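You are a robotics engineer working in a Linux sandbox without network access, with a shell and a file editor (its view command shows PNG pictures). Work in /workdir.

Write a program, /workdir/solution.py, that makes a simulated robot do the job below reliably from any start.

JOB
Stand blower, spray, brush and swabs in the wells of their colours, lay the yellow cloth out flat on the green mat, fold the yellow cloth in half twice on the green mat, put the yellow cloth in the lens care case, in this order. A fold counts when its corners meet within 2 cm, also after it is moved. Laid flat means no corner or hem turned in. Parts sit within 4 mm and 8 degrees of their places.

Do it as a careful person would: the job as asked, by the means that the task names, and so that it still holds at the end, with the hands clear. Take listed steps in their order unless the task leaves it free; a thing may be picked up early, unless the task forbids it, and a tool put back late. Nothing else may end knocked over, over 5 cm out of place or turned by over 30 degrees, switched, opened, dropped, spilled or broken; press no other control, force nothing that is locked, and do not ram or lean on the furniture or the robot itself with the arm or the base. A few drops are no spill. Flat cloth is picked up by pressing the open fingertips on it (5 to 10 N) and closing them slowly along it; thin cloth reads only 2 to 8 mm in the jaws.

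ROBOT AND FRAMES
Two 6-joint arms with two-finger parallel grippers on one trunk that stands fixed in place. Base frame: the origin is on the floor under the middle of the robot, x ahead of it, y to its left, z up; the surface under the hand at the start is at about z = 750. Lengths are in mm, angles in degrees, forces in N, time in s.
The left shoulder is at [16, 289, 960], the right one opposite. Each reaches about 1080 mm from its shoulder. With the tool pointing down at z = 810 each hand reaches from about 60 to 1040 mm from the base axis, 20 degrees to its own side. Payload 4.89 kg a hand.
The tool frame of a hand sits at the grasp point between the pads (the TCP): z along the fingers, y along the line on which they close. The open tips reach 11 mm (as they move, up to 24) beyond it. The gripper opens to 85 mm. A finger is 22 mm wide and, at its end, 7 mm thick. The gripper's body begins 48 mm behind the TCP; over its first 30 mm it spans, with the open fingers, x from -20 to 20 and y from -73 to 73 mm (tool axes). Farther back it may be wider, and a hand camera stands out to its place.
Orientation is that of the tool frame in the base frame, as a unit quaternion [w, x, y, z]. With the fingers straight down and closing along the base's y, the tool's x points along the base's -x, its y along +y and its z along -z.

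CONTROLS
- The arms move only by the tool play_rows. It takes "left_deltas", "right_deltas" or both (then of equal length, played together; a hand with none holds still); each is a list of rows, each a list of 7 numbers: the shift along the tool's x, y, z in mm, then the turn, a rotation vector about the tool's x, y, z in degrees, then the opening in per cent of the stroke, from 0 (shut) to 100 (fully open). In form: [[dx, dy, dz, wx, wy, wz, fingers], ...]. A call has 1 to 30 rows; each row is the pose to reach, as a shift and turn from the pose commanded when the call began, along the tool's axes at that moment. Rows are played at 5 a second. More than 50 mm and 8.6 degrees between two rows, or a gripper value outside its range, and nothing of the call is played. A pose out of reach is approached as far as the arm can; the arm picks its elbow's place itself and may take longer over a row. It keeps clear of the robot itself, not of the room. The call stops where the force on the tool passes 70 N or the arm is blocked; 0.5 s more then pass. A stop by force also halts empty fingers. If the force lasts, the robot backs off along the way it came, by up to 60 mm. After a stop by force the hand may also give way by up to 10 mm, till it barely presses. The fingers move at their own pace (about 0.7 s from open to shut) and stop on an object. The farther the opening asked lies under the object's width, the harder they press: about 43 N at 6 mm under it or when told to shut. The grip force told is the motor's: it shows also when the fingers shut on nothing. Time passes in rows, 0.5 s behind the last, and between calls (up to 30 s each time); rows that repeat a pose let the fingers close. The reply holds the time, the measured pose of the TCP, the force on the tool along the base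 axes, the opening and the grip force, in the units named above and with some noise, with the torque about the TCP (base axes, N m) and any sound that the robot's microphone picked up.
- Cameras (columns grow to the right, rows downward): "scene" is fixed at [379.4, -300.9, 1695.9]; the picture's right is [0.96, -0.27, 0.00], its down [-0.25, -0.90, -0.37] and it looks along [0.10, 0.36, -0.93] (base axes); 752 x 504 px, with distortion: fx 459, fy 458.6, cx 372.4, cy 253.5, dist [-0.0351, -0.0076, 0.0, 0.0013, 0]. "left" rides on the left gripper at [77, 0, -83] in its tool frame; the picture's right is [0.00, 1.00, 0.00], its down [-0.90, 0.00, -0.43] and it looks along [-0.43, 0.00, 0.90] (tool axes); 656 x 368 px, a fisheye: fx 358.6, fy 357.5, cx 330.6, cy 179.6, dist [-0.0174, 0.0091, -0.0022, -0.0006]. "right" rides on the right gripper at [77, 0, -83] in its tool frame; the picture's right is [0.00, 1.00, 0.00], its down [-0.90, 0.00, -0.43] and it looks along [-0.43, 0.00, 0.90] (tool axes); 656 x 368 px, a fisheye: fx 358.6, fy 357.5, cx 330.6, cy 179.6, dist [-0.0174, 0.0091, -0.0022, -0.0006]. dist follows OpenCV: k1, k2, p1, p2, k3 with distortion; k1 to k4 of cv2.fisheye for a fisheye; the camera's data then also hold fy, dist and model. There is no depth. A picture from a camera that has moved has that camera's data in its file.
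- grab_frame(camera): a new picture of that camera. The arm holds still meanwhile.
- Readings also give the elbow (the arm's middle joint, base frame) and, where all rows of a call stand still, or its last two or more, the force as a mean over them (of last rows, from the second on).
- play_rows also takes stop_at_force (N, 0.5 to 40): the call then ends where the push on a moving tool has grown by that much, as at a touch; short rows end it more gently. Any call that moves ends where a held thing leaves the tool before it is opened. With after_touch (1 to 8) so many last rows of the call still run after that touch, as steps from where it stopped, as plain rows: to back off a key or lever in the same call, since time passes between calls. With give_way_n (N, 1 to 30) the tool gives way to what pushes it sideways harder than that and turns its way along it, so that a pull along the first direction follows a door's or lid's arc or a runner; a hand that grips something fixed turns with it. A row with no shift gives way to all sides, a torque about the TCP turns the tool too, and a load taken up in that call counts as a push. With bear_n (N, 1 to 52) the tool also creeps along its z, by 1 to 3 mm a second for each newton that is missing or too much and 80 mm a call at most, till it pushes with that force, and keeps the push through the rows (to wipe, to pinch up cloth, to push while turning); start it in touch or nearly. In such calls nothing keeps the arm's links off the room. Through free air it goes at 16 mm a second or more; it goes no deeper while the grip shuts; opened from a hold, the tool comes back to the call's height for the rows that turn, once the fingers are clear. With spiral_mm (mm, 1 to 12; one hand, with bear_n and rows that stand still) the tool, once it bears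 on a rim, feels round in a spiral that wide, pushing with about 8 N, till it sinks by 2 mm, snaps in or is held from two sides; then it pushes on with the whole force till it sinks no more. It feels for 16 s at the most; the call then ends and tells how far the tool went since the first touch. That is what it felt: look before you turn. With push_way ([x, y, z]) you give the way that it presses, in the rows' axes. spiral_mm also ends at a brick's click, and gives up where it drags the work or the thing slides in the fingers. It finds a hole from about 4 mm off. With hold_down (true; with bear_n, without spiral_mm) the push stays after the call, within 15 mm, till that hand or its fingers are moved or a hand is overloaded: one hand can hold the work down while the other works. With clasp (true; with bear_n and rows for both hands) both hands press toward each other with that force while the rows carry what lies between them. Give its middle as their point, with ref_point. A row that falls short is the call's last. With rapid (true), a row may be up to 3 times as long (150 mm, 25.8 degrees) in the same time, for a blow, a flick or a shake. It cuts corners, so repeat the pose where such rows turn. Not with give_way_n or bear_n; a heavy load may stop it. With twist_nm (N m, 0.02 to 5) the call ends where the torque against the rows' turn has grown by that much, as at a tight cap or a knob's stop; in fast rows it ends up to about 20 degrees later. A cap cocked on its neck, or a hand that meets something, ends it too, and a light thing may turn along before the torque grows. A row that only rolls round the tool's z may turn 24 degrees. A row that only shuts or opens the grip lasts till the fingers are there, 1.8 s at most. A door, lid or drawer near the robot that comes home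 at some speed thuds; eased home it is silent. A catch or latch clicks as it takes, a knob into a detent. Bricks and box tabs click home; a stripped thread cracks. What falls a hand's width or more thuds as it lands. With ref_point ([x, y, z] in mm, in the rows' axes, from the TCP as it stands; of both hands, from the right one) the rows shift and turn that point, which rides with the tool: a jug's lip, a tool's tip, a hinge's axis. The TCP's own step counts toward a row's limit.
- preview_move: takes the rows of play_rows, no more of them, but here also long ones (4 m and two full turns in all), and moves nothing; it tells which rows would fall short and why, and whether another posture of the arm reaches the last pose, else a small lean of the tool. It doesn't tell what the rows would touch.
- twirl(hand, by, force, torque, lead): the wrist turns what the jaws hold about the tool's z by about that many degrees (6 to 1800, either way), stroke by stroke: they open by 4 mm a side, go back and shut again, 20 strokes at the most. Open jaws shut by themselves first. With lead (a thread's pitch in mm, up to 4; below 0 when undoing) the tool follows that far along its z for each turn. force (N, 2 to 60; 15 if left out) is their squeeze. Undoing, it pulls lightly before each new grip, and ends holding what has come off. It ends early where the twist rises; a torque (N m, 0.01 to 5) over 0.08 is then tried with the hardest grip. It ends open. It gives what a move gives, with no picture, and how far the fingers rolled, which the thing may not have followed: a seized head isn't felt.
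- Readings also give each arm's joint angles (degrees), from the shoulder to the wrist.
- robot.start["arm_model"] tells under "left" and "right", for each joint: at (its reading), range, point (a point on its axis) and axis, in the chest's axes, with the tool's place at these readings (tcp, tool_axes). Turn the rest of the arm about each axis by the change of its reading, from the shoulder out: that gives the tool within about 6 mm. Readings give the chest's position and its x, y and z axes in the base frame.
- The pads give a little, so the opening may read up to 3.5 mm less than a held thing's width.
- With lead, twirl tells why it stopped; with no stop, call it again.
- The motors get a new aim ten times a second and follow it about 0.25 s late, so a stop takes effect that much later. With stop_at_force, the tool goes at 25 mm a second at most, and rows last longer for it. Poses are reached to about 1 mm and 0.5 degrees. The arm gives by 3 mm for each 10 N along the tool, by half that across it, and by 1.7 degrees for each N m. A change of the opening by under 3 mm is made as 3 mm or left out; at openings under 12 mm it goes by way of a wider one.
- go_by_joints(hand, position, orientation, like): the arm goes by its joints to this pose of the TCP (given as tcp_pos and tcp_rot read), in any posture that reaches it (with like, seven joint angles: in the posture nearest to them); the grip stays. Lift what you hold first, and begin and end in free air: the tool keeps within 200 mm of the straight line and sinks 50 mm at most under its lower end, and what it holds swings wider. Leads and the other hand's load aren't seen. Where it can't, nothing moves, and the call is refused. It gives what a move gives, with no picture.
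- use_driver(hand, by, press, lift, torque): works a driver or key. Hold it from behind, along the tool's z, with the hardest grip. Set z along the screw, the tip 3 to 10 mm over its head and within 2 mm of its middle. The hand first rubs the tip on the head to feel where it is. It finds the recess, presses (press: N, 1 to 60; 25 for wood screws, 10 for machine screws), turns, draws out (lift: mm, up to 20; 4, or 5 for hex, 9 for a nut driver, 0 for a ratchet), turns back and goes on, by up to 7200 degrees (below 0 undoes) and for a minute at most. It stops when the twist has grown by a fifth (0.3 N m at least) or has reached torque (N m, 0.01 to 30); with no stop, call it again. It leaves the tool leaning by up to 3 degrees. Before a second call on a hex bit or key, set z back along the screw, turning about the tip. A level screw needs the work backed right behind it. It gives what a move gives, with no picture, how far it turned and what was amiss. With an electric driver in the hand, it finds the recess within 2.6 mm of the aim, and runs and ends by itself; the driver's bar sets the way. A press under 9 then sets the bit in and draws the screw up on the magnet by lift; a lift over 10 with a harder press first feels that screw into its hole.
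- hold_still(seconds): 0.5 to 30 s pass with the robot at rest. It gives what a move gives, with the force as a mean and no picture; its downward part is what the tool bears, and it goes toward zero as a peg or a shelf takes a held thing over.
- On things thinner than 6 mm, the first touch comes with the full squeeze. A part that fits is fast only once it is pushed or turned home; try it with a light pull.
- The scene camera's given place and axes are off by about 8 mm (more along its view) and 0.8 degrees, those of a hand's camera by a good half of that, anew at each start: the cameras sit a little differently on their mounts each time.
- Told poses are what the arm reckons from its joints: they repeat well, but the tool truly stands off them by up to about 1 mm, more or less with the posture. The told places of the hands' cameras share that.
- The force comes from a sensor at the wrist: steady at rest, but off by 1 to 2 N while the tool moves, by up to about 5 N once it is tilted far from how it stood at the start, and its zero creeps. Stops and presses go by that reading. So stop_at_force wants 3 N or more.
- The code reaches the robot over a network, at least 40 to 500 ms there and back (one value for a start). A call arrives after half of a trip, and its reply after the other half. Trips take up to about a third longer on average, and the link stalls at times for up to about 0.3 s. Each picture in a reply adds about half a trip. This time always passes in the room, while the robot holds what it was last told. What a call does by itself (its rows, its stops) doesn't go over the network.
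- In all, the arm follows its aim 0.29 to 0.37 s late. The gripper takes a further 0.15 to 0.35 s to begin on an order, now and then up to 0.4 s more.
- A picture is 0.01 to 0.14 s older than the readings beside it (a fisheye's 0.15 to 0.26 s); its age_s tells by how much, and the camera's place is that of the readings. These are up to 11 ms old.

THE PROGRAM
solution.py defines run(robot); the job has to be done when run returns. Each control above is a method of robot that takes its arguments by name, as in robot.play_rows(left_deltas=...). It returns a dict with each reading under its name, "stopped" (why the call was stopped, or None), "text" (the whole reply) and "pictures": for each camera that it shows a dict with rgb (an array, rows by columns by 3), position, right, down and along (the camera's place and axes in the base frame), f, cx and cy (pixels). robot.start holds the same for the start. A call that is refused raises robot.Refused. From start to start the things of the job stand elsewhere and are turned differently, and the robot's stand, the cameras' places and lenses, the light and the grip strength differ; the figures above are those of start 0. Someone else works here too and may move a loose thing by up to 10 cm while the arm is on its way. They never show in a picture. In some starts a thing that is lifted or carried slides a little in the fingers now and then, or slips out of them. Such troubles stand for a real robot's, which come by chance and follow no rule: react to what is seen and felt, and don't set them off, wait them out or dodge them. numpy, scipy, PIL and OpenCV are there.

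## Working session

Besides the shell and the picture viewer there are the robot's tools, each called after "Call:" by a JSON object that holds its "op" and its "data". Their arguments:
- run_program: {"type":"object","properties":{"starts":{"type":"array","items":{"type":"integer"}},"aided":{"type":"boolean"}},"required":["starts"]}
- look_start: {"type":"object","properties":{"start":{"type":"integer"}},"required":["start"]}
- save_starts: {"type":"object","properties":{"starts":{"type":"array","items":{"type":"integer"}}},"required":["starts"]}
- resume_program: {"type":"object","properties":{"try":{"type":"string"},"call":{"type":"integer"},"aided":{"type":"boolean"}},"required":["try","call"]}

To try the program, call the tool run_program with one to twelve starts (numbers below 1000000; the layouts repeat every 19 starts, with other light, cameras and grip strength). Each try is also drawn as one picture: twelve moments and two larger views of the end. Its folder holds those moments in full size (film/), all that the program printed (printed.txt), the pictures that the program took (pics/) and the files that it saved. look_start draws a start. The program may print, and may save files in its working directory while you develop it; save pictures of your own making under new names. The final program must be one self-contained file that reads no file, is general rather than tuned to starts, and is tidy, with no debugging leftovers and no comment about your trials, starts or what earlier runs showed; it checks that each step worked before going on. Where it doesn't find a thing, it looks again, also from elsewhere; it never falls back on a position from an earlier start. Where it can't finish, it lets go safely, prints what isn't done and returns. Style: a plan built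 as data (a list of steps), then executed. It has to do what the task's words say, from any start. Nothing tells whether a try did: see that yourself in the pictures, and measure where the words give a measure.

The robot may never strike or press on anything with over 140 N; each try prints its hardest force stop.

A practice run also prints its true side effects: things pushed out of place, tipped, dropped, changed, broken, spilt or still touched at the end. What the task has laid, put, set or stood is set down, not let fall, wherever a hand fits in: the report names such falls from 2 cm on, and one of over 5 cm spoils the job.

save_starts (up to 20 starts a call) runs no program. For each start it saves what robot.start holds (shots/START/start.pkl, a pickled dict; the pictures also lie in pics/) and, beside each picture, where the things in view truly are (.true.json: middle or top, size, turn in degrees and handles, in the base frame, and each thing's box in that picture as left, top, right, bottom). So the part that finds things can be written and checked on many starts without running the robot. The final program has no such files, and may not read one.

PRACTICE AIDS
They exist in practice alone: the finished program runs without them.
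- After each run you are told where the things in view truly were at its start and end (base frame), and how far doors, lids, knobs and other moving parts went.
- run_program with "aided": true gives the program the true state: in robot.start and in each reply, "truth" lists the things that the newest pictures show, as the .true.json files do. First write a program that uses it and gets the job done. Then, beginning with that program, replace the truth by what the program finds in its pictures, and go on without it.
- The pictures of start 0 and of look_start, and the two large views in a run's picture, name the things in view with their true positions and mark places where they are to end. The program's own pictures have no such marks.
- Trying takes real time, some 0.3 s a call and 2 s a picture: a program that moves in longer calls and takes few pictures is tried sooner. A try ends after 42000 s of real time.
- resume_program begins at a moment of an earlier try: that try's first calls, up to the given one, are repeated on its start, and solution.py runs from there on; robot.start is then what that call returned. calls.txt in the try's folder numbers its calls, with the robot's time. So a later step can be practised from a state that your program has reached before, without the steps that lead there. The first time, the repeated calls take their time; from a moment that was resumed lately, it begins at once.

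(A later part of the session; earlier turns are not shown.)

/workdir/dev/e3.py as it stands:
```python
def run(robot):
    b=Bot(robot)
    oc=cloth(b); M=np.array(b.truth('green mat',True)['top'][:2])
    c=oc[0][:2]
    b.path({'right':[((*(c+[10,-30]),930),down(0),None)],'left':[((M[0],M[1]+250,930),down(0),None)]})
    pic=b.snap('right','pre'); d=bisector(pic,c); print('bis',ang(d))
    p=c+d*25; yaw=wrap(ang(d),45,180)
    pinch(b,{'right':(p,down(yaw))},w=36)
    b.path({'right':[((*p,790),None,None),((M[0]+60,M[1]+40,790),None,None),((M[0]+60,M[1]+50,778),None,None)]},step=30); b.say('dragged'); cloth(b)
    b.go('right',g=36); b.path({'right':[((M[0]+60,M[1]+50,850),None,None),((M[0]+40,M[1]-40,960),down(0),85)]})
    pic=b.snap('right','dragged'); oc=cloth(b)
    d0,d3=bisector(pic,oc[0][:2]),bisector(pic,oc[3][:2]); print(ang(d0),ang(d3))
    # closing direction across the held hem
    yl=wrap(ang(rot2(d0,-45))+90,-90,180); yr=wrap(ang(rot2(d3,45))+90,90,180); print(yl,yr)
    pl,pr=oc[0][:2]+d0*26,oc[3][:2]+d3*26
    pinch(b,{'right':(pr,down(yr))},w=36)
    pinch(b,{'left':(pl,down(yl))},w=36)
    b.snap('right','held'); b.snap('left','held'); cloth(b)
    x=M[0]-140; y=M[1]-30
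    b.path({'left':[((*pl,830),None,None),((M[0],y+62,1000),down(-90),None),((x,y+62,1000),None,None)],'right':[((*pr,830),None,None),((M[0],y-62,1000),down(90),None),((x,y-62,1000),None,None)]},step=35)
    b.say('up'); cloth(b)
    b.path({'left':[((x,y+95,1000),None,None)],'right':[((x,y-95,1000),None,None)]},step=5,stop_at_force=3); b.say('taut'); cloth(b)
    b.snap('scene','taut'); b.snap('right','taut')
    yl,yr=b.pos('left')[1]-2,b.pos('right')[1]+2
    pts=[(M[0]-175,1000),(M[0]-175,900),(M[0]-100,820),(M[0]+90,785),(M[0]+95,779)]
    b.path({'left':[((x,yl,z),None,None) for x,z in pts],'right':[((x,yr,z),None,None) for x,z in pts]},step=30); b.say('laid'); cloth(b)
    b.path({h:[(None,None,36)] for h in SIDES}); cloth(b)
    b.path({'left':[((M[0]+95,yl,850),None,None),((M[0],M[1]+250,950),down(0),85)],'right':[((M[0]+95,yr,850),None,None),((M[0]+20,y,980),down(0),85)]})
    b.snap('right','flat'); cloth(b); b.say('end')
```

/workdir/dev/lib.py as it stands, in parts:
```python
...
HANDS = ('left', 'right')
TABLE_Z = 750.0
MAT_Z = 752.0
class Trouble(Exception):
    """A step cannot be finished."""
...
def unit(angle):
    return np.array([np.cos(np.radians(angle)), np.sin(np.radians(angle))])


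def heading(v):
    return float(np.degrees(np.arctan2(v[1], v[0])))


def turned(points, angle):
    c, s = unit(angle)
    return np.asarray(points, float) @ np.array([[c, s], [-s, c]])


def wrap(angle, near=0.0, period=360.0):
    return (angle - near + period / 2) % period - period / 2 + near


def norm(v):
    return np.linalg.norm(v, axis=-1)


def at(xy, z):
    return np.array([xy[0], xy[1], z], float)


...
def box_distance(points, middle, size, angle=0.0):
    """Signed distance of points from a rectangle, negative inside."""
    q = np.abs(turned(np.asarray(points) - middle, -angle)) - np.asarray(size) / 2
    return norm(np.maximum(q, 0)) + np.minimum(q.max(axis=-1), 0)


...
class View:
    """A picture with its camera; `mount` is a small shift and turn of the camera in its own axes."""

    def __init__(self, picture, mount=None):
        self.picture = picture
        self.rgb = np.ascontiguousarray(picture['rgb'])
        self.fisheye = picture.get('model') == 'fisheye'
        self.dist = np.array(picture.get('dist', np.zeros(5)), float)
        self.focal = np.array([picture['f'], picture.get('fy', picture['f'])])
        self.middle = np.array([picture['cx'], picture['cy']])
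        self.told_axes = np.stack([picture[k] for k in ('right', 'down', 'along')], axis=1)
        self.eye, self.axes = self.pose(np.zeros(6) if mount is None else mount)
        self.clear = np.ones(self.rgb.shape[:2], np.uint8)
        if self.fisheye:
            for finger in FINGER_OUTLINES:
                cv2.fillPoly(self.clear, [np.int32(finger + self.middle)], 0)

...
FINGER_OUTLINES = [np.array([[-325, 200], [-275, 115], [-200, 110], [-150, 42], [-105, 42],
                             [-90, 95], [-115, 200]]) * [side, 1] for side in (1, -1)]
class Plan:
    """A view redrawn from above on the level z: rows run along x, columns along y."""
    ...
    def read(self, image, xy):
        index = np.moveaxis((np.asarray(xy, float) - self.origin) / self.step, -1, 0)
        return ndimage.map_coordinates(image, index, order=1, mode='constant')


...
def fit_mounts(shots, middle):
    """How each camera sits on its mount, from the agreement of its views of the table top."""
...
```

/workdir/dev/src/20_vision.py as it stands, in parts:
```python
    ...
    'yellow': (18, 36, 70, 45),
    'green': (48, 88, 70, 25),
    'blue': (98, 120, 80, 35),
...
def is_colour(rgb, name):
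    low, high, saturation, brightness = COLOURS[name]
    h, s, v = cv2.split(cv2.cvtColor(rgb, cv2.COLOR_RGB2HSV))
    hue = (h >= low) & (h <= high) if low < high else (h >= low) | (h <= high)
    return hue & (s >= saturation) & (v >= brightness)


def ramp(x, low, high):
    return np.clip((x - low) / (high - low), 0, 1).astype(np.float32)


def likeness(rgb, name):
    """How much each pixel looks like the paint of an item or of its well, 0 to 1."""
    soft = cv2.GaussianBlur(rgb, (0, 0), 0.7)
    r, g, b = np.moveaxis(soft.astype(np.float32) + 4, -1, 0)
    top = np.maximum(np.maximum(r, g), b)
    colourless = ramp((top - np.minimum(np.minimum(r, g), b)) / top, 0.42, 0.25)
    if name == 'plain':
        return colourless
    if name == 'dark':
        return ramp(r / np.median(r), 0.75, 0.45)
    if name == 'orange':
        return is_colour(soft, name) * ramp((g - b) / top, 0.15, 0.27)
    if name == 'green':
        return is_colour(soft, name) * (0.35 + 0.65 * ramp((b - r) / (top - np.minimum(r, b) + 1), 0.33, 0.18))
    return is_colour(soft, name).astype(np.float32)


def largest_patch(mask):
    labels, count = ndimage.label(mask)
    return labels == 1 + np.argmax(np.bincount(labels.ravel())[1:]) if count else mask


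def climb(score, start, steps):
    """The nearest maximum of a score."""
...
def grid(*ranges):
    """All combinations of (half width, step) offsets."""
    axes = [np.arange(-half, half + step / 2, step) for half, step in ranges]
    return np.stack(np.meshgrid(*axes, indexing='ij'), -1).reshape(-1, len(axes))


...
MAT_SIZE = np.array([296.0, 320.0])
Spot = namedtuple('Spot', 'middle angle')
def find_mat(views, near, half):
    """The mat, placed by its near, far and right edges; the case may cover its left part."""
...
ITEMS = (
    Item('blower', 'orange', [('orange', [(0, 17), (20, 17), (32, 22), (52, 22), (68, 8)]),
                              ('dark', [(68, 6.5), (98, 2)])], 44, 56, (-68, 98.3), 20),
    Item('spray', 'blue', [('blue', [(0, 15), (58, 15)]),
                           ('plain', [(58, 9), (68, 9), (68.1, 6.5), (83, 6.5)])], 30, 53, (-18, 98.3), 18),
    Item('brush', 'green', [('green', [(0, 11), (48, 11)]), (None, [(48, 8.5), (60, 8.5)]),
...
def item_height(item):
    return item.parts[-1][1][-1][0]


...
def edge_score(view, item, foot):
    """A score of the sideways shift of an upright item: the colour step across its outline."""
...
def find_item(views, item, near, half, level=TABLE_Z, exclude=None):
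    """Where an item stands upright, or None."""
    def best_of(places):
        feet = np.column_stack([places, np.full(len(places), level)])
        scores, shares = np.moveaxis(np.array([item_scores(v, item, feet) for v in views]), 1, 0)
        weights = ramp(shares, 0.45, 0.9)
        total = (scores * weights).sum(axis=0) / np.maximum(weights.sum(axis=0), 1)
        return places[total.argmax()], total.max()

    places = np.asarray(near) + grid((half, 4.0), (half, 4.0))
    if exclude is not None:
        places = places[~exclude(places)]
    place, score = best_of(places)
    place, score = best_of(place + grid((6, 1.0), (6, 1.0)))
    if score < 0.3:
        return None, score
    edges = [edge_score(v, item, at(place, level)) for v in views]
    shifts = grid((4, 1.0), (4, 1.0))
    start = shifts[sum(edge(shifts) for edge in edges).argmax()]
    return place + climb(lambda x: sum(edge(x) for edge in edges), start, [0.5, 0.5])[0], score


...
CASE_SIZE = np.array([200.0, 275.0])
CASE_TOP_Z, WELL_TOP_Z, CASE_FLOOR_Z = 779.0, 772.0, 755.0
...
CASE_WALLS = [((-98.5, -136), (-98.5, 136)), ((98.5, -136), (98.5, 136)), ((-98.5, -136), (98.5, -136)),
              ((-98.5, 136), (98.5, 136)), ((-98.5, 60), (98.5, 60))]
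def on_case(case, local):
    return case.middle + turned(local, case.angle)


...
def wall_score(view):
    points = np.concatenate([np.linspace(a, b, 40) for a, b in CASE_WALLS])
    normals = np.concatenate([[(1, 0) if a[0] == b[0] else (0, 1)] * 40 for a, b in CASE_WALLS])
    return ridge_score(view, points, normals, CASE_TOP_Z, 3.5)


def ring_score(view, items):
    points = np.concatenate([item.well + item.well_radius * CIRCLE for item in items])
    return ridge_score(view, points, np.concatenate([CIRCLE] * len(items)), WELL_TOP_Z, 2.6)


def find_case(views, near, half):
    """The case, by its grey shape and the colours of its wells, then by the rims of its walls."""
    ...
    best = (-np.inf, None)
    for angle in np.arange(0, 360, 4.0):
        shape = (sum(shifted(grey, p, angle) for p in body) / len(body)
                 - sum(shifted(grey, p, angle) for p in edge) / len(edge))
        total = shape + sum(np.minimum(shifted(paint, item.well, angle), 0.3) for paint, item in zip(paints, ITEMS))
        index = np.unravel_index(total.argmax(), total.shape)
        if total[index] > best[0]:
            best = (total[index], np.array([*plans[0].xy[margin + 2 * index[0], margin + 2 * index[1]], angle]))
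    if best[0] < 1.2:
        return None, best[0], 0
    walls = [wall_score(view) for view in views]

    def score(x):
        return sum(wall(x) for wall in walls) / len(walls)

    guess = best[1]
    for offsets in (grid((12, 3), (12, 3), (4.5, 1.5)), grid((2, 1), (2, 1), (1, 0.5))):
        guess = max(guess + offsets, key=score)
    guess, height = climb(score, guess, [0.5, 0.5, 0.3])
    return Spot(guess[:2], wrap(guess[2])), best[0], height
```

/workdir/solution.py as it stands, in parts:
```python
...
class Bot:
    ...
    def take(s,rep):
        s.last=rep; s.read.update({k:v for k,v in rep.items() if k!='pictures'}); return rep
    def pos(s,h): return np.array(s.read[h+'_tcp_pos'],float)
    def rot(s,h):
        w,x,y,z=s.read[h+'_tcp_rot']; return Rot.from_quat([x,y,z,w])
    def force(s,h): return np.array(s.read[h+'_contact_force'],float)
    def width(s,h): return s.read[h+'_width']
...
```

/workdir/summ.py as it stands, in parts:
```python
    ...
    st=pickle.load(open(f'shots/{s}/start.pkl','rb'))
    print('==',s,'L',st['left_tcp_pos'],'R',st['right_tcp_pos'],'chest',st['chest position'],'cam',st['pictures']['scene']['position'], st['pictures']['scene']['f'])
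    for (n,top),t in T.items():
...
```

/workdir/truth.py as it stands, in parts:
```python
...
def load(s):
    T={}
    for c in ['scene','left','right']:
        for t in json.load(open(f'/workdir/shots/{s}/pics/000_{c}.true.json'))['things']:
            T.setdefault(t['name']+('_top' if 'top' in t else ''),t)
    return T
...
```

```bash
cd /workdir/dev; python3 - <<'E'
import re
p='src/20_vision.py';s=open(p).read()
s=s.replace("is_colour(soft, name) * (0.35 + 0.65 * ramp((b - r) / (top - np.minimum(r, b) + 1), 0.33, 0.18))","is_colour(soft, name) * ramp(b / g, 0.67, 0.57)")
s=s.replace("'green': (48, 88, 70, 25)","'green': (40, 88, 70, 25)")
s=s.replace("""    if score < 0.3:
        return None, score""","""    note('item', item.name, place, score)
    if score < 0.25:
        return None""").replace("start, [0.5, 0.5])[0], score","start, [0.5, 0.5])[0]")
s=s.replace("""    if best[0] < 1.2:
        return None, best[0], 0""","""    if best[0] < 1.2:
        return None""").replace("""    return Spot(guess[:2], wrap(guess[2])), best[0], height""","""    note('case', guess, best[0], height)
    return Spot(guess[:2], wrap(guess[2])) if height > 0.12 else None


def find_well(view, case, item, empty):
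    \"\"\"The middle of an item's well, from the bright rims of the empty wells; None if they do not show.\"\"\"
    rings, walls, own = ring_score(view, empty), wall_score(view), ring_score(view, [item])
    guess = np.array([*case.middle, case.angle])
    guess = max(guess + grid((4, 1), (4, 1), (0, 1)), key=lambda x: rings(x) + walls(x))
    guess, _ = climb(lambda x: rings(x) + walls(x), [*guess, 0], [0.5, 0.5, 0.3, 1.0])
    shift, height = climb(lambda x: own([*(guess[:2] + x), *guess[2:]]), [0, 0], [0.4, 0.4])
    note('well', guess, shift, height)
    if height < 0.15 or norm(shift) > 2.5:
        return None
    return on_case(Spot(guess[:2] + shift, guess[2]), item.well)""")
open(p,'w').write(s)
p='src/10_camera.py';s=open(p).read()
s=s.replace("def __init__(self, picture, mount=None):","def __init__(self, picture, mount=None, gap=85.0):")
s=s.replace("""            for finger in FINGER_OUTLINES:
                cv2.fillPoly(self.clear, [np.int32(finger + self.middle)], 0)""","""            finger = FINGER_SHUT + (FINGER_OPEN - FINGER_SHUT) * gap / 85
            for side in (1, -1):
                cv2.fillPoly(self.clear, [np.int32(finger * [side, 1] + self.middle)], 0)""")
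s=re.sub(r"FINGER_OUTLINES = .*?\]\n\n","""# A finger's outline in a hand camera's picture, in pixels from the middle.
FINGER_OPEN = np.array([[325, 200], [275, 115], [200, 110], [150, 42], [105, 42], [90, 95], [115, 200]])
FINGER_SHUT = np.array([[290, 200], [130, 90], [60, 80], [38, 14], [-4, 14], [-4, 95], [-4, 200]])

""",s,flags=re.S,count=1)
open(p,'w').write(s)
E
grep -n "FINGER_" -A1 src/10_camera.py | head -20
cat > src/30_motion.py <<'E'


# ---------------------------------------------------------------- the robot

OPEN = 85.0
POINTING_DOWN = Rot.from_matrix(np.diag([-1.0, 1.0, -1.0]))
CAMERA_BACK, CAMERA_UP = 77.0, 83.0
OUTWARD = {'left': 1.0, 'right': -1.0}

# yaw: heading from the camera to the fingers, which close across it; lean: where the fingertips point.
Pose = namedtuple('Pose', 'pos yaw gap lean', defaults=[(0.0, 0.0)])


class Slipped(Exception):
    """What a hand held has left it."""


class Blocked(Exception):
    """A move ended against something."""


def rotation(pose):
    tilt = Rot.from_rotvec([pose.lean[1], -pose.lean[0], 0], degrees=True)
    return tilt * Rot.from_euler('z', pose.yaw, degrees=True) * POINTING_DOWN


def between(a, b, share):
    return Pose(*(np.asarray(p, float) + (np.asarray(q, float) - p) * share for p, q in zip(a, b)))


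def tip_reach(gap):
    """How far the fingertips stand out beyond the grasp point."""
    return 24 - 13 * (gap / OPEN) ** 2.5


def other(hand):
    return HANDS[1 - HANDS.index(hand)]


class Rig:
    """The two arms and three cameras, moved by poses in the base frame."""

    def __init__(self, robot):
        self.robot = robot
        self.readings = dict(robot.start)
        self.mounts = {}
        chest = np.array(robot.start['chest position'])
        self.shoulder = {hand: chest + robot.start['arm_model'][hand]['point'][0] for hand in HANDS}
        self.aim = {hand: Pose(None, 0.0, min(self.width(hand), OPEN)) for hand in HANDS}
        for hand in HANDS:
            self.sync(hand)

    def pos(self, hand):
        return np.array(self.readings[hand + '_tcp_pos'], float)

    def force(self, hand):
        return np.array(self.readings[hand + '_contact_force'], float)

    def width(self, hand):
        return self.readings[hand + '_width']

    def sync(self, hand, pressing=0.0):
        """Takes the measured pose as the commanded one; a pressing arm has given way."""
        w, x, y, z = self.readings[hand + '_tcp_rot']
        turn = Rot.from_quat([x, y, z, w])
        axis = turn.apply([0, 0, 1])
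        lean = axis[:2] / max(norm(axis[:2]), 1e-9) * np.degrees(np.arccos(np.clip(-axis[2], -1, 1)))
        level = rotation(Pose(None, 0.0, 0.0, lean))
        yaw = -np.degrees((level.inv() * turn).as_rotvec()[2])
        old = self.aim[hand]
        self.aim[hand] = Pose(self.pos(hand) + 0.3 * pressing * axis, wrap(yaw, old.yaw), old.gap, lean)

    def bearing(self, hand, xy):
        """The heading of the arm when its hand is over a place."""
        way = np.asarray(xy)[:2] - self.shoulder[hand][:2]
        return heading(way) + OUTWARD[hand] * np.degrees(np.arcsin(min(133 / norm(way), 1)))

    def reaches(self, hand, pose, margin=12.0):
        axis = rotation(pose).apply([0, 0, 1])
        wrist = np.asarray(pose.pos) - 242 * axis
        bearing = self.bearing(hand, wrist)
        normal = at(unit(bearing + 90), 0)
        link = np.cross(axis, normal)
        knuckle = wrist - 100 * link / norm(link) - self.shoulder[hand]
        span = norm(knuckle - normal * (knuckle @ normal))
        return 150 < span < 817 - margin and abs(pose.yaw - bearing) < 165

    def yaws(self, hand, xy, yaw, period=180.0):
        """The equivalent yaws that the wrist can take over a place, the nearest to its present one first."""
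        choices = wrap(yaw, 0, period) + period * np.arange(-4, 5)
        return sorted(choices[np.abs(choices - self.bearing(hand, xy)) < 160], key=lambda y: abs(y - self.aim[hand].yaw))

    def move(self, paths, step=45.0, hold=0, **options):
        """Moves hands together through equally many poses each; True if a touch that was asked for ended it."""
        rows = {hand: [self.aim[hand]] for hand in paths}
        for leg in zip(*paths.values()):
            starts = [rows[hand][-1] for hand in paths]
            count = max(max(norm(np.asarray(b.pos) - a.pos) / step,
                            (abs(b.yaw - a.yaw) + norm(np.asarray(b.lean) - a.lean)) / 8.0, 1)
                        for a, b in zip(starts, leg))
            count = int(np.ceil(count))
            for hand, a, b in zip(paths, starts, leg):
                rows[hand] += [between(a, b, k / count) for k in range(1, count + 1)]
        rows = {hand: poses[1:] + poses[-1:] * hold for hand, poses in rows.items()}
        total = len(next(iter(rows.values())))
        size = int(np.ceil(total / np.ceil(total / 30)))
        for first in range(0, total, size):
            if self.play({hand: poses[first:first + size] for hand, poses in rows.items()}, options):
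                return True
        return False

    def play(self, rows, options):
        deltas = {}
        for hand, poses in rows.items():
            start, back = self.aim[hand].pos, rotation(self.aim[hand]).inv()
            deltas[hand + '_deltas'] = [
                [*back.apply(pose.pos - start).tolist(), *(back * rotation(pose)).as_rotvec(degrees=True).tolist(),
                 float(np.clip(pose.gap / OPEN * 100, 0, 100))] for pose in poses]
        reply = self.robot.play_rows(**deltas, **options)
        self.readings.update(reply)
        stopped = reply['stopped']
        for hand, poses in rows.items():
            self.aim[hand] = poses[-1]
            if stopped or 'bear_n' in options or norm(self.pos(hand) - poses[-1].pos) > 8:
                self.sync(hand, 0.0 if stopped else options.get('bear_n', 0.0))
        note('move', stopped, options, *[(hand, self.pos(hand), self.force(hand), self.width(hand)) for hand in rows])
        if not stopped:
            return False
        if 'left the tool' in stopped:
            raise Slipped(stopped)
        if 'stop_at_force' in options or 'spiral_mm' in options:
            return True
        raise Blocked(stopped)

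    def go(self, hand, *poses, **options):
        return self.move({hand: poses}, **options)

    def changed(self, hand, rise=0.0, **parts):
        """The hand's commanded pose with some parts changed."""
        pose = self.aim[hand]._replace(**parts)
        return pose._replace(pos=pose.pos + np.array([0, 0, rise]))

    def over(self, hand, pose, height):
        """Up to a height, across at that height and down to a pose."""
        now = self.aim[hand]
        top = max(height, pose.pos[2])
        return [now._replace(pos=at(now.pos, max(now.pos[2], height))), pose._replace(pos=at(pose.pos, top)), pose]

    def settle(self, *hands):
        self.move({hand: [self.aim[hand]] for hand in hands}, hold=1)

    def picture(self, camera):
        return self.robot.grab_frame(camera=camera)['pictures'][camera]

    def view(self, camera):
        """A new picture; a hand that takes one is at rest in free air, so its pose is read anew."""
        if camera in HANDS:
            self.sync(camera)
        return View(self.picture(camera), self.mounts.get(camera), self.width(camera) if camera in HANDS else OPEN)


def camera_over(xy, height, yaw, back=0.0):
    """The pose that has the hand's camera at a height, `back` short of a place."""
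    return Pose(at(np.asarray(xy) + unit(yaw) * (CAMERA_BACK - back), height - CAMERA_UP), yaw, OPEN)
E
cat > src/40_items.py <<'E'


# ---------------------------------------------------------------- the work place

CLEAR_Z = 905.0     # a hand's grasp point at this height passes over everything on the table


class Bench:
    """The robot and what is known of the things before it."""

    def __init__(self, robot):
        self.rig = Rig(robot)
        self.mat = None
        self.case = None
        self.case_home = None
        self.loose = {}     # item name -> where it stands on the table
        self.stood = []     # the items in their wells
        self.heap = np.zeros((0, 2))

    def on_mat(self, x, y):
        return self.mat.middle + turned([x, y], self.mat.angle)

    def rest_pose(self, hand):
        return Pose(np.array([340.0, OUTWARD[hand] * 520, 1030.0]), 0.0, OPEN)

    def park(self, *hands):
        rig = self.rig
        away = [hand for hand in hands if norm(rig.aim[hand].pos - self.rest_pose(hand).pos) > 10]
        if away:
            rig.move({hand: rig.over(hand, self.rest_pose(hand), CLEAR_Z) for hand in away})

    def look(self, hand, pose):
        self.rig.go(hand, *self.rig.over(hand, pose, CLEAR_Z), hold=2)
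        return self.rig.view(hand)

    def look_at(self, hand, xy, height, yaw=0.0):
        """A view with a place in the middle of the part of the picture that the fingers leave free."""
        pose = camera_over(xy, height, yaw, 0.3 * (height - TABLE_Z))
        while not self.rig.reaches(hand, pose):
            pose = pose._replace(pos=pose.pos + at(unit(heading(self.rig.shoulder[hand] - pose.pos)), 0) * 10)
        return self.look(hand, pose)

    def overview(self):
        """Views of the whole work place, from the scene camera and from both hands."""
        rig = self.rig
        self.park(*HANDS)
        views = [rig.view('scene')]
        for hand in HANDS:
            views.append(self.look_at(hand, self.on_mat(0, OUTWARD[hand] * 280), 1150))
        return views


def survey(bench):
    """Finds the mat, measures how the cameras sit, then finds the case, the items and the cloth."""
    rig = bench.rig
    start_views = [View(picture) for picture in rig.robot.start['pictures'].values()]
    bench.park(*HANDS)
    shots = [('scene', rig.picture('scene'))]
    ahead = np.array([600.0, 0.0])
    mat = find_mat([View(shots[0][1])], ahead, 500) or find_mat(start_views, ahead, 500)
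    for hand in HANDS:
        if mat is None:
            mat = find_mat([bench.look_at(hand, ahead + [0, OUTWARD[hand] * 100], 1250)], ahead, 500)
            bench.park(hand)
    if mat is None:
        raise Trouble('the green mat is not in sight')
    bench.mat = mat
    for yaw, height, back in ((80, 1010, 90), (0, 1100, 130), (-80, 1050, 110)):
        rig.move({hand: [camera_over(bench.on_mat(-40, OUTWARD[hand] * 240), height, OUTWARD[hand] * yaw, back)]
                  for hand in HANDS}, hold=2)
        shots += [(hand, rig.picture(hand)) for hand in HANDS]
    rig.mounts, misses = fit_mounts(shots, mat.middle)
    note('mounts', rig.mounts, len(misses), np.median(misses))
    views = [View(picture, rig.mounts[name]) for name, picture in shots]
    bench.mat = find_mat(views, mat.middle, 300) or mat
    bench.case = find_case(views[:1] + views[1::2], bench.on_mat(0, 250), 300)
    if bench.case is None:
        locate_case(bench, 'left')
    take_stock(bench, views[:1] + views[2::2], bench.on_mat(0, -280), 300)


def take_stock(bench, views, near, half):
    """Notes where the loose items and the cloth are."""
    for item in ITEMS:
        if item not in bench.stood:
            place = find_item(views, item, near, half, exclude=lambda xy: in_case(bench, xy))
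            if place is not None:
                bench.loose[item.name] = place
    plan = Plan(views[0], near, half, TABLE_Z + 15, 10.0)
    bench.heap = plan.xy[largest_patch(is_colour(plan.rgb, 'yellow'))]


def in_case(bench, xy):
    return box_distance(xy, bench.case.middle, CASE_SIZE, bench.case.angle) < 8


def locate_case(bench, hand, view=None):
    """Finds the case again: in a given view, then from above, then from everywhere."""
    near = bench.case.middle if bench.case else bench.on_mat(0, 250)
    case = view and find_case([view], near, 130)
    case = case or find_case([bench.look_at(hand, near, 1100)], near, 200)
    case = case or find_case(bench.overview(), bench.on_mat(0, 200), 450)
    if not case:
        raise Trouble('the lens care case is not in sight')
    bench.case = case
    return case


# ---------------------------------------------------------------- standing the items

def obstacles(bench, but=None):
    """Places, radii and top heights of what stands about."""
    things = [(bench.loose[i.name], i.width / 2, TABLE_Z + item_height(i))
              for i in ITEMS if i.name in bench.loose and i is not but]
    things += [(on_case(bench.case, i.well), i.width / 2, CASE_FLOOR_Z + item_height(i)) for i in bench.stood]
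    return things


def hand_clearance(bench, xy, yaw, but=None):
    """The room between a low hand (fingers, knuckles and camera) and the things that stand about."""
    room = [min(box_distance(place, xy, (34, 136), yaw), box_distance(place, xy - unit(yaw) * 70, (50, 40), yaw) + 25) - radius
            for place, radius, _ in obstacles(bench, but)]
    return min(room, default=100.0)


def grasp_yaw(bench, hand, item, place, liked):
    def merit(yaw):
        tips = place + np.outer([-1, 1], unit(yaw + 90)) * (item.width / 2 + 16)
        cloth = min(norm(bench.heap[:, None] - tips).min(initial=30.0), 30)
        return min(hand_clearance(bench, place, yaw, item), 25) + 0.4 * cloth - 0.02 * abs(yaw - liked)
    return max(bench.rig.bearing(hand, place) + np.arange(-140, 141, 10), key=merit)


def carry_path(bench, item, start, goal):
    """Poses that take an item from one pose to another, as low as the things on the way allow."""
    count = int(max(norm(goal.pos[:2] - start.pos[:2]) / 15, 1)) + 1
    poses = [between(start, goal, share) for share in np.linspace(0, 1, count + 1)]
    xy = np.array([pose.pos[:2] for pose in poses])
    foot = np.full(len(xy), MAT_Z + 12)
    foot[box_distance(xy, bench.case.middle, CASE_SIZE, bench.case.angle) < 45] = CASE_TOP_Z + 14
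    if len(bench.heap):
        foot[norm(xy[:, None] - bench.heap).min(axis=1) < item.width / 2 + 12] = TABLE_Z + 70
    for place, radius, top in obstacles(bench, item):
        for k, pose in enumerate(poses):
            if norm(xy[k] - place) < radius + item.width / 2 + 8 or \
                    box_distance(place, xy[k], (30, item.width + 24), pose.yaw) < radius + 4:
                foot[k] = max(foot[k], top + 10)
            elif box_distance(place, xy[k], (40, 140), pose.yaw) < radius + 6:
                foot[k] = max(foot[k], top - item.grip_height - 5)
    foot = ndimage.maximum_filter1d(foot, 3)
    foot = np.max(foot - 15 * np.abs(np.arange(len(xy))[:, None] - np.arange(len(xy))), axis=1)
    lifted = [pose._replace(pos=at(pose.pos, z + item.grip_height)) for pose, z in zip(poses, foot)]
    bends = [k for k in range(len(xy)) if k in (0, len(xy) - 1) or abs(foot[k - 1] - 2 * foot[k] + foot[k + 1]) > 1]
    return [lifted[k] for k in bends] + [goal]


def holds(rig, hand, item):
    return abs(rig.width(hand) - item.width) < 7


def pick_item(bench, hand, item, liked_yaw):
    """Takes an upright item from the table; False if it is not where it was last seen or is missed."""
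    rig = bench.rig
    gap = item.width + 24
    place = bench.loose[item.name]
    height = CLEAR_Z
    for _ in range(5):
        yaw = grasp_yaw(bench, hand, item, place, liked_yaw) if height == CLEAR_Z else rig.aim[hand].yaw
        pose = Pose(at(place, height), yaw, gap)
        if not rig.reaches(hand, pose):
            return False
        rig.go(hand, *(rig.over(hand, pose, CLEAR_Z) if height == CLEAR_Z else [pose]), hold=2)
        view = rig.view(hand)
        seen = find_item([view], item, place, 130, exclude=lambda xy: in_case(bench, xy))
        if seen is None:
            del bench.loose[item.name]
            return False
        shift, place = norm(seen - place), seen
        bench.loose[item.name] = place
        if height < CLEAR_Z and shift < 4:
            break
        height = CLEAR_Z if shift > 15 else TABLE_Z + item_height(item) + tip_reach(gap) + 8
    else:
        return False
    grip = Pose(at(place, TABLE_Z + item.grip_height), rig.aim[hand].yaw, gap)
    rig.go(hand, grip._replace(pos=at(place, height)))
    if rig.go(hand, grip, step=5, stop_at_force=5):
        rig.go(hand, rig.changed(hand, 70))
        return False
    rig.go(hand, grip._replace(gap=item.width + 6), grip._replace(gap=item.width - 7), hold=1)
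    if not holds(rig, hand, item):
        rig.go(hand, grip, rig.changed(hand, 70, gap=gap))
        return False
    del bench.loose[item.name]
    return True


def let_go(rig, hand, item):
    """Opens the fingers round a standing item and lifts them clear of it."""
    loose = rig.changed(hand, gap=item.width + 12)
    rig.go(hand, loose, hold=1)
    rig.go(hand, loose._replace(pos=loose.pos + [0, 0, item_height(item) - item.grip_height + 35]), step=20)


def set_down(bench, hand, item, place):
    rig = bench.rig
    above = rig.changed(hand, pos=at(place, MAT_Z + item.grip_height + 12))
    rig.go(hand, *carry_path(bench, item, rig.aim[hand], above), step=30)
    rig.go(hand, rig.changed(hand, -30), step=3, stop_at_force=4)
    let_go(rig, hand, item)
    bench.loose[item.name] = np.asarray(place, float)


def free_spot(bench, item, hands):
    """A place on or by the mat, clear of other things, that the given hands reach."""
    def merit(xy):
        room = [norm(xy - place) - radius for place, radius, _ in obstacles(bench, item)]
        room += [box_distance(xy, bench.case.middle, CASE_SIZE, bench.case.angle) + 20,
                 norm(bench.heap - xy).min(initial=200.0) + 20]
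        return min(*room, 95) - 0.05 * norm(xy - bench.on_mat(-40, -60))
    places = [bench.on_mat(x - 10, y - 20) for x, y in grid((80, 20), (120, 20))]
    return max((xy for xy in places
                if all(bench.rig.reaches(h, Pose(at(xy, CLEAR_Z), 0.0, OPEN), 25) for h in hands)), key=merit)


def well_poses(bench, hand, item):
    """Where the hand holds an item to look at its well, and where the item then stands in it."""
    well = on_case(bench.case, item.well)
    for yaw in (*bench.rig.yaws(hand, well, bench.case.angle + 180, 360), *bench.rig.yaws(hand, well, bench.case.angle, 360)):
        across = unit(bench.case.angle + 90)
        looking = Pose(at(well - 45 * across, CASE_TOP_Z + 16 + item.grip_height), yaw, item.width - 7)
        seated = looking._replace(pos=at(well, CASE_FLOOR_Z + item.grip_height))
        if all(bench.rig.reaches(hand, p._replace(pos=at(p.pos, CLEAR_Z + 20))) for p in (looking, seated)):
            return looking, seated
    return None


def put_in_well(bench, hand, item):
    """Stands the held item in its well; False if it is still in the hand."""
    rig = bench.rig
    empty = [i for i in ITEMS if i not in bench.stood]
    for attempt in range(4):
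        poses = well_poses(bench, hand, item)
        if poses is None:
            return False
        looking, seated = poses
        rig.go(hand, *carry_path(bench, item, rig.aim[hand], looking), step=35, hold=2)
        if not holds(rig, hand, item):
            raise Slipped(item.name)
        view = rig.view(hand)
        case = find_case([view], bench.case.middle, 120)
        if case is None:
            return False
        moved = norm(on_case(case, item.well) - on_case(bench.case, item.well))
        bench.case = case
        well = find_well(view, case, item, empty)
        if well is None or moved > 12:
            continue
        foot = rig.pos(hand) - [0, 0, item.grip_height]
        edge = edge_score(view, item, foot)
        note('in hand', climb(edge, [0, 0], [0.5, 0.5]), well)
        mouth = seated._replace(pos=at(well, WELL_TOP_Z + 6 + item.grip_height))
        rig.go(hand, mouth._replace(pos=at(well, looking.pos[2])), mouth, step=15, hold=1)
        rig.go(hand, mouth._replace(pos=mouth.pos - [0, 0, 34]), step=3, stop_at_force=5)
        depth = WELL_TOP_Z + item.grip_height - rig.pos(hand)[2]
        note('depth', depth)
        if depth > 11:
            let_go(rig, hand, item)
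            return True
        rig.go(hand, rig.changed(hand, 25), step=15)
    return False


def stands_in_well(bench, hand, item):
    rig = bench.rig
    rig.go(hand, rig.changed(hand, pos=at(rig.aim[hand].pos, CLEAR_Z + 10), gap=OPEN), hold=2)
    view = rig.view(hand)
    well = on_case(locate_case(bench, hand, view), item.well)
    place = find_item([view], item, well, 12, CASE_FLOOR_Z)
    note('stands', None if place is None else place - well)
    return place is not None and norm(place - well) < 5


def stand_item(bench, item):
    rig = bench.rig
    for _ in range(8):
        if item.name not in bench.loose:
            take_stock(bench, bench.overview(), bench.on_mat(0, -100), 500)
            if item.name not in bench.loose:
                continue
        above = Pose(at(bench.loose[item.name], CLEAR_Z), 0.0, OPEN)
        takers = [hand for hand in HANDS[::-1] if rig.reaches(hand, above, 20)]
        if not takers:
            raise Trouble(f'the {item.name} is out of reach')
        hand = next((h for h in takers if well_poses(bench, h, item)), takers[0])
        bench.park(other(hand))
        poses = well_poses(bench, hand, item)
        try:
            if not pick_item(bench, hand, item, poses[0].yaw if poses else rig.aim[hand].yaw):
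                continue
            if not put_in_well(bench, hand, item):
                set_down(bench, hand, item, free_spot(bench, item, HANDS))
            elif stands_in_well(bench, hand, item):
                bench.stood.append(item)
                return
        except (Slipped, Blocked):
            rig.go(hand, rig.changed(hand, 80, gap=OPEN))
    raise Trouble(f'the {item.name} does not stand in its well')


# ---------------------------------------------------------------- making room on the mat

WORK_SIZE = MAT_SIZE + [40, -10]


def free_table(views, case, near):
    """A map of how far each place is from anything that lies on the table, the case apart."""
    plans = [Plan(view, near, 420, TABLE_Z, 3.0) for view in views]
    bare = np.any([(is_colour(p.rgb, 'wood') | is_colour(p.rgb, 'green')) & p.seen for p in plans], axis=0)
    bare |= box_distance(plans[0].xy, case.middle, CASE_SIZE, case.angle) < 18
    return plans[0], ndimage.distance_transform_edt(~ndimage.binary_opening(~bare, np.ones((4, 4)))) * 3.0


def slide_case(bench, goal):
    """Takes the case by a wall of its tray and slides it, unturned, till its middle is at the goal."""
    rig, hand = bench.rig, 'left'
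    bench.park(other(hand))
    for _ in range(4):
        case = locate_case(bench, hand)
        shift = goal - case.middle
        if norm(shift) < 12:
            return
        grips = []
        for local, along in (((0, -136), 0), ((-98.5, -45), 90), ((98.5, -45), 90)):
            xy = on_case(case, local)
            for yaw in rig.yaws(hand, xy, case.angle + along):
                pose = Pose(at(xy, CASE_TOP_Z + 6), yaw, 24.0)
                if all(rig.reaches(hand, pose._replace(pos=at(p, CLEAR_Z))) for p in (xy, xy + shift)):
                    grips.append((min(hand_clearance(bench, xy, yaw), 50) - 0.3 * xy[1] - 0.05 * abs(yaw), pose))
        if not grips:
            break
        pose = max(grips, key=lambda grip: grip[0])[1]
        above = pose._replace(pos=pose.pos + [0, 0, 26])
        try:
            rig.go(hand, *rig.over(hand, above, CLEAR_Z))
            if not rig.go(hand, pose, step=5, stop_at_force=6):
                rig.go(hand, pose._replace(gap=0.0), hold=1)
                if rig.width(hand) > 0.4:
                    rig.go(hand, rig.changed(hand, 4), hold=2)
                    end = rig.changed(hand, pos=rig.aim[hand].pos + at(shift, 0))
                    rig.go(hand, between(rig.aim[hand], end, 0.03), between(rig.aim[hand], end, 0.97), end, step=8)
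                    rig.go(hand, rig.changed(hand, -4), step=2)
        except (Slipped, Blocked):
            pass
        rig.go(hand, rig.changed(hand, gap=24.0))
        rig.go(hand, rig.changed(hand, 40))
    if norm(goal - locate_case(bench, hand).middle) > 25:
        raise Trouble('the case could not be slid')


def make_room(bench):
    """Slides the case off the part of the mat that the cloth needs."""
    bench.park('right')
    view = bench.look_at('left', bench.case.middle + [30, 60], 1150)
    case = locate_case(bench, 'left', view)
    rim = np.concatenate([on_case(case, np.linspace(a, b, 25)) for a, b in CASE_WALLS[:4]])

    def overlap(shift):
        return max(-box_distance(rim + shift, bench.mat.middle, WORK_SIZE, bench.mat.angle).min(), 0)

    if overlap(np.zeros(2)) < 15:
        return
    views = [view, bench.look_at('left', case.middle + [60, 140], 1120, -70), bench.rig.view('scene')]
    plan, room = free_table(views, case, case.middle + [0, 60])
    front = turned(rim - bench.mat.middle, -bench.mat.angle)[:, 0].min() + MAT_SIZE[0] / 2
    over_table = rim[turned(rim - bench.mat.middle, -bench.mat.angle)[:, 0] > 50 - MAT_SIZE[0] / 2]

    def cost(shift):
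        tight = max(15 - min(plan.read(room, over_table + shift * [1, share]).min() for share in (0.5, 1)), 0)
        return norm(shift) + 6 * overlap(shift) + 30 * tight + 30 * max(min(front, 0) - front - shift[0], 0)

    shift = min(grid((60, 10), (110, 5)) + [-20, 110], key=cost)
    note('shift', shift, cost(shift))
    bench.case_home = case.middle
    slide_case(bench, case.middle + shift)


def case_back(bench):
    if bench.case_home is not None:
        slide_case(bench, bench.case_home)
        bench.case_home = None
E
cat > src/00_note.py <<'E'
E
rm src/00_note.py
cat > devhooks.py <<'E'


# ---- dev hooks
import os, pickle, time, traceback
np.set_printoptions(precision=2, suppress=True, linewidth=250, legacy='1.25')
T0 = time.time()
DEV = {'calls': 0, 't': 0, 'log': None, 'truth': None}
def note(*a):
    if DEV['log']: print(f"[{DEV['calls']} {DEV['t']:.1f}|{time.time()-T0:.0f}]", *[round(float(x), 2) if isinstance(x, (float, np.floating)) else x for x in a], file=DEV['log'], flush=True)
class Spy:
    def __init__(s, r): s.r = r; s.start = r.start; s.Refused = r.Refused; DEV['log'] = open('log.txt', 'w'); DEV['truth'] = r.start.get('truth')
    def __getattr__(s, n):
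        def f(**k):
            rep = getattr(s.r, n)(**k); DEV['calls'] += 1; DEV['t'] = rep.get('time_s', DEV['t'])
            if 'truth' in rep: DEV['truth'] = rep['truth']
            return rep
        return f
_view = Rig.view
def _spyview(s, camera):
    v = _view(s, camera); note('view', camera)
    pickle.dump({'pic': dict(v.picture), 'mount': s.mounts.get(camera), 'gap': s.width(camera) if camera in HANDS else 85., 'aim': {h: tuple(s.aim[h]) for h in HANDS}, 'truth': DEV['truth']}, open(f"v{DEV['calls']:03d}_{camera}.pkl", 'wb'))
    return v
Rig.view = _spyview
def truth(name, top=False):
    for t in DEV['truth'] or []:
        if t['name'] == name and ('top' in t) == top: return t
def ct(tag=''):
    t = truth('yellow cloth')
    if t is None: return None
    oc = np.array(t['own_corners']); note('TRUE', tag, oc.astype(int).tolist(), 'open', t['lies_open'], 'top', t['top_z'], 'sides', norm(oc - np.roll(oc, -1, 0)).round().tolist()); return oc
def save_state(b, tag):
    d = {k: v for k, v in b.__dict__.items() if k != 'rig'}
    d = {k: (('Spot', tuple(v)) if isinstance(v, Spot) else [i.name for i in v] if k == 'stood' else v) for k, v in d.items()}
    pickle.dump({'bench': d, 'mounts': b.rig.mounts, 'aim': {h: tuple(b.rig.aim[h]) for h in HANDS}, 'shoulder': b.rig.shoulder, 'readings': {k: v for k, v in b.rig.readings.items() if k != 'pictures'}}, open(f"state_{tag}.pkl", 'wb')); note('STATE', tag)
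def load_state(robot, path):
    d = pickle.load(open(path, 'rb')); r = robot.start
    robot.start = {**d['readings'], **r}
    b = Bench(robot)
    for k, v in d['bench'].items():
        setattr(b, k, Spot(*v[1]) if isinstance(v, tuple) and v[0] == 'Spot' else [i for i in ITEMS if i.name in v] if k == 'stood' else v)
    b.rig.mounts = d['mounts']; b.rig.aim = {h: Pose(*d['aim'][h]) for h in HANDS}
    return b
START = int(os.getcwd().split('start')[-1].split('_')[0]) if 'start' in os.getcwd() else -1
E
cat > e5.py <<'E'
def run(robot):
    b=Bench(Spy(robot))
    try:
        survey(b); save_state(b,'survey')
        for it in ITEMS: stand_item(b,it); note('DONE',it.name)
        save_state(b,'items')
        make_room(b); save_state(b,'room')
        case_back(b)
        b.overview()
    except Exception: traceback.print_exc(); note(traceback.format_exc())
E
cat > mk.sh <<'E'
#!/bin/bash
cd /workdir/dev; cat src/*.py devhooks.py > lib.py
if [ $# -gt 0 ]; then cat lib.py "$@" > ../solution.py; fi
E
./mk.sh e5.py; python3 -c "
from lib import *
import pickle
class R: start=pickle.load(open('../shots/0/start.pkl','rb'))
r=Rig(R); print(r.aim, r.bearing('left',r.pos('left')), r.bearing('right',r.pos('right')))
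for h in HANDS:
  print([d for d in range(850,950,5) if r.reaches(h,Pose(np.array([60+d,420*OUTWARD[h],850]),0,85))])
r.readings['left_tcp_rot']=np.roll(rotation(Pose(None,50,0,(10,20))).as_quat(),1); r.sync('left'); print(r.aim['left'])
"
```

```text
77:            finger = FINGER_SHUT + (FINGER_OPEN - FINGER_SHUT) * gap / 85
78-            for side in (1, -1):
--
126:FINGER_OPEN = np.array([[325, 200], [275, 115], [200, 110], [150, 42], [105, 42], [90, 95], [115, 200]])
127:FINGER_SHUT = np.array([[290, 200], [130, 90], [60, 80], [38, 14], [-4, 14], [-4, 95], [-4, 200]])
128-
{'left': Pose(pos=array([ 597.4,   97.6, 1074.7]), yaw=0.45836379150819084, gap=85.0, lean=array([-0.34, -0.23])), 'right': Pose(pos=array([ 643.7, -316. , 1030.2]), yaw=0.0, gap=85.0, lean=array([0., 0.]))} -18.710782706861032 -2.86103288735133
[850, 855, 860, 865, 870, 875, 880, 885, 890, 895, 900]
[850, 855, 860, 865, 870, 875, 880, 885, 890, 895, 900]
Pose(pos=array([ 597.4,   97.6, 1074.7]), yaw=50.00000000000003, gap=85.0, lean=array([10., 20.]))
```

```bash
cd /workdir; wc -l dev/src/* dev/*.py; cat dev/mk.sh; cat dev/e5.py
```

```text
   216 dev/src/10_camera.py
   309 dev/src/20_vision.py
   164 dev/src/30_motion.py
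   391 dev/src/40_items.py
    18 dev/a1.py
    16 dev/a2.py
    12 dev/a3.py
    39 dev/a4.py
    20 dev/a5.py
    19 dev/a6.py
    64 dev/base0.py
    13 dev/cl0.py
    43 dev/devhooks.py
    20 dev/e1.py
    21 dev/e2.py
    29 dev/e3.py
    20 dev/e4.py
    10 dev/e5.py
  1123 dev/lib.py
    97 dev/lib0.py
    19 dev/mont.py
    33 dev/vis0.py
  2696 total
#!/bin/bash
cd /workdir/dev; cat src/*.py devhooks.py > lib.py
if [ $# -gt 0 ]; then cat lib.py "$@" > ../solution.py; fi
def run(robot):
    b=Bench(Spy(robot))
    try:
        survey(b); save_state(b,'survey')
        for it in ITEMS: stand_item(b,it); note('DONE',it.name)
        save_state(b,'items')
        make_room(b); save_state(b,'room')
        case_back(b)
        b.overview()
    except Exception: traceback.print_exc(); note(traceback.format_exc())
```

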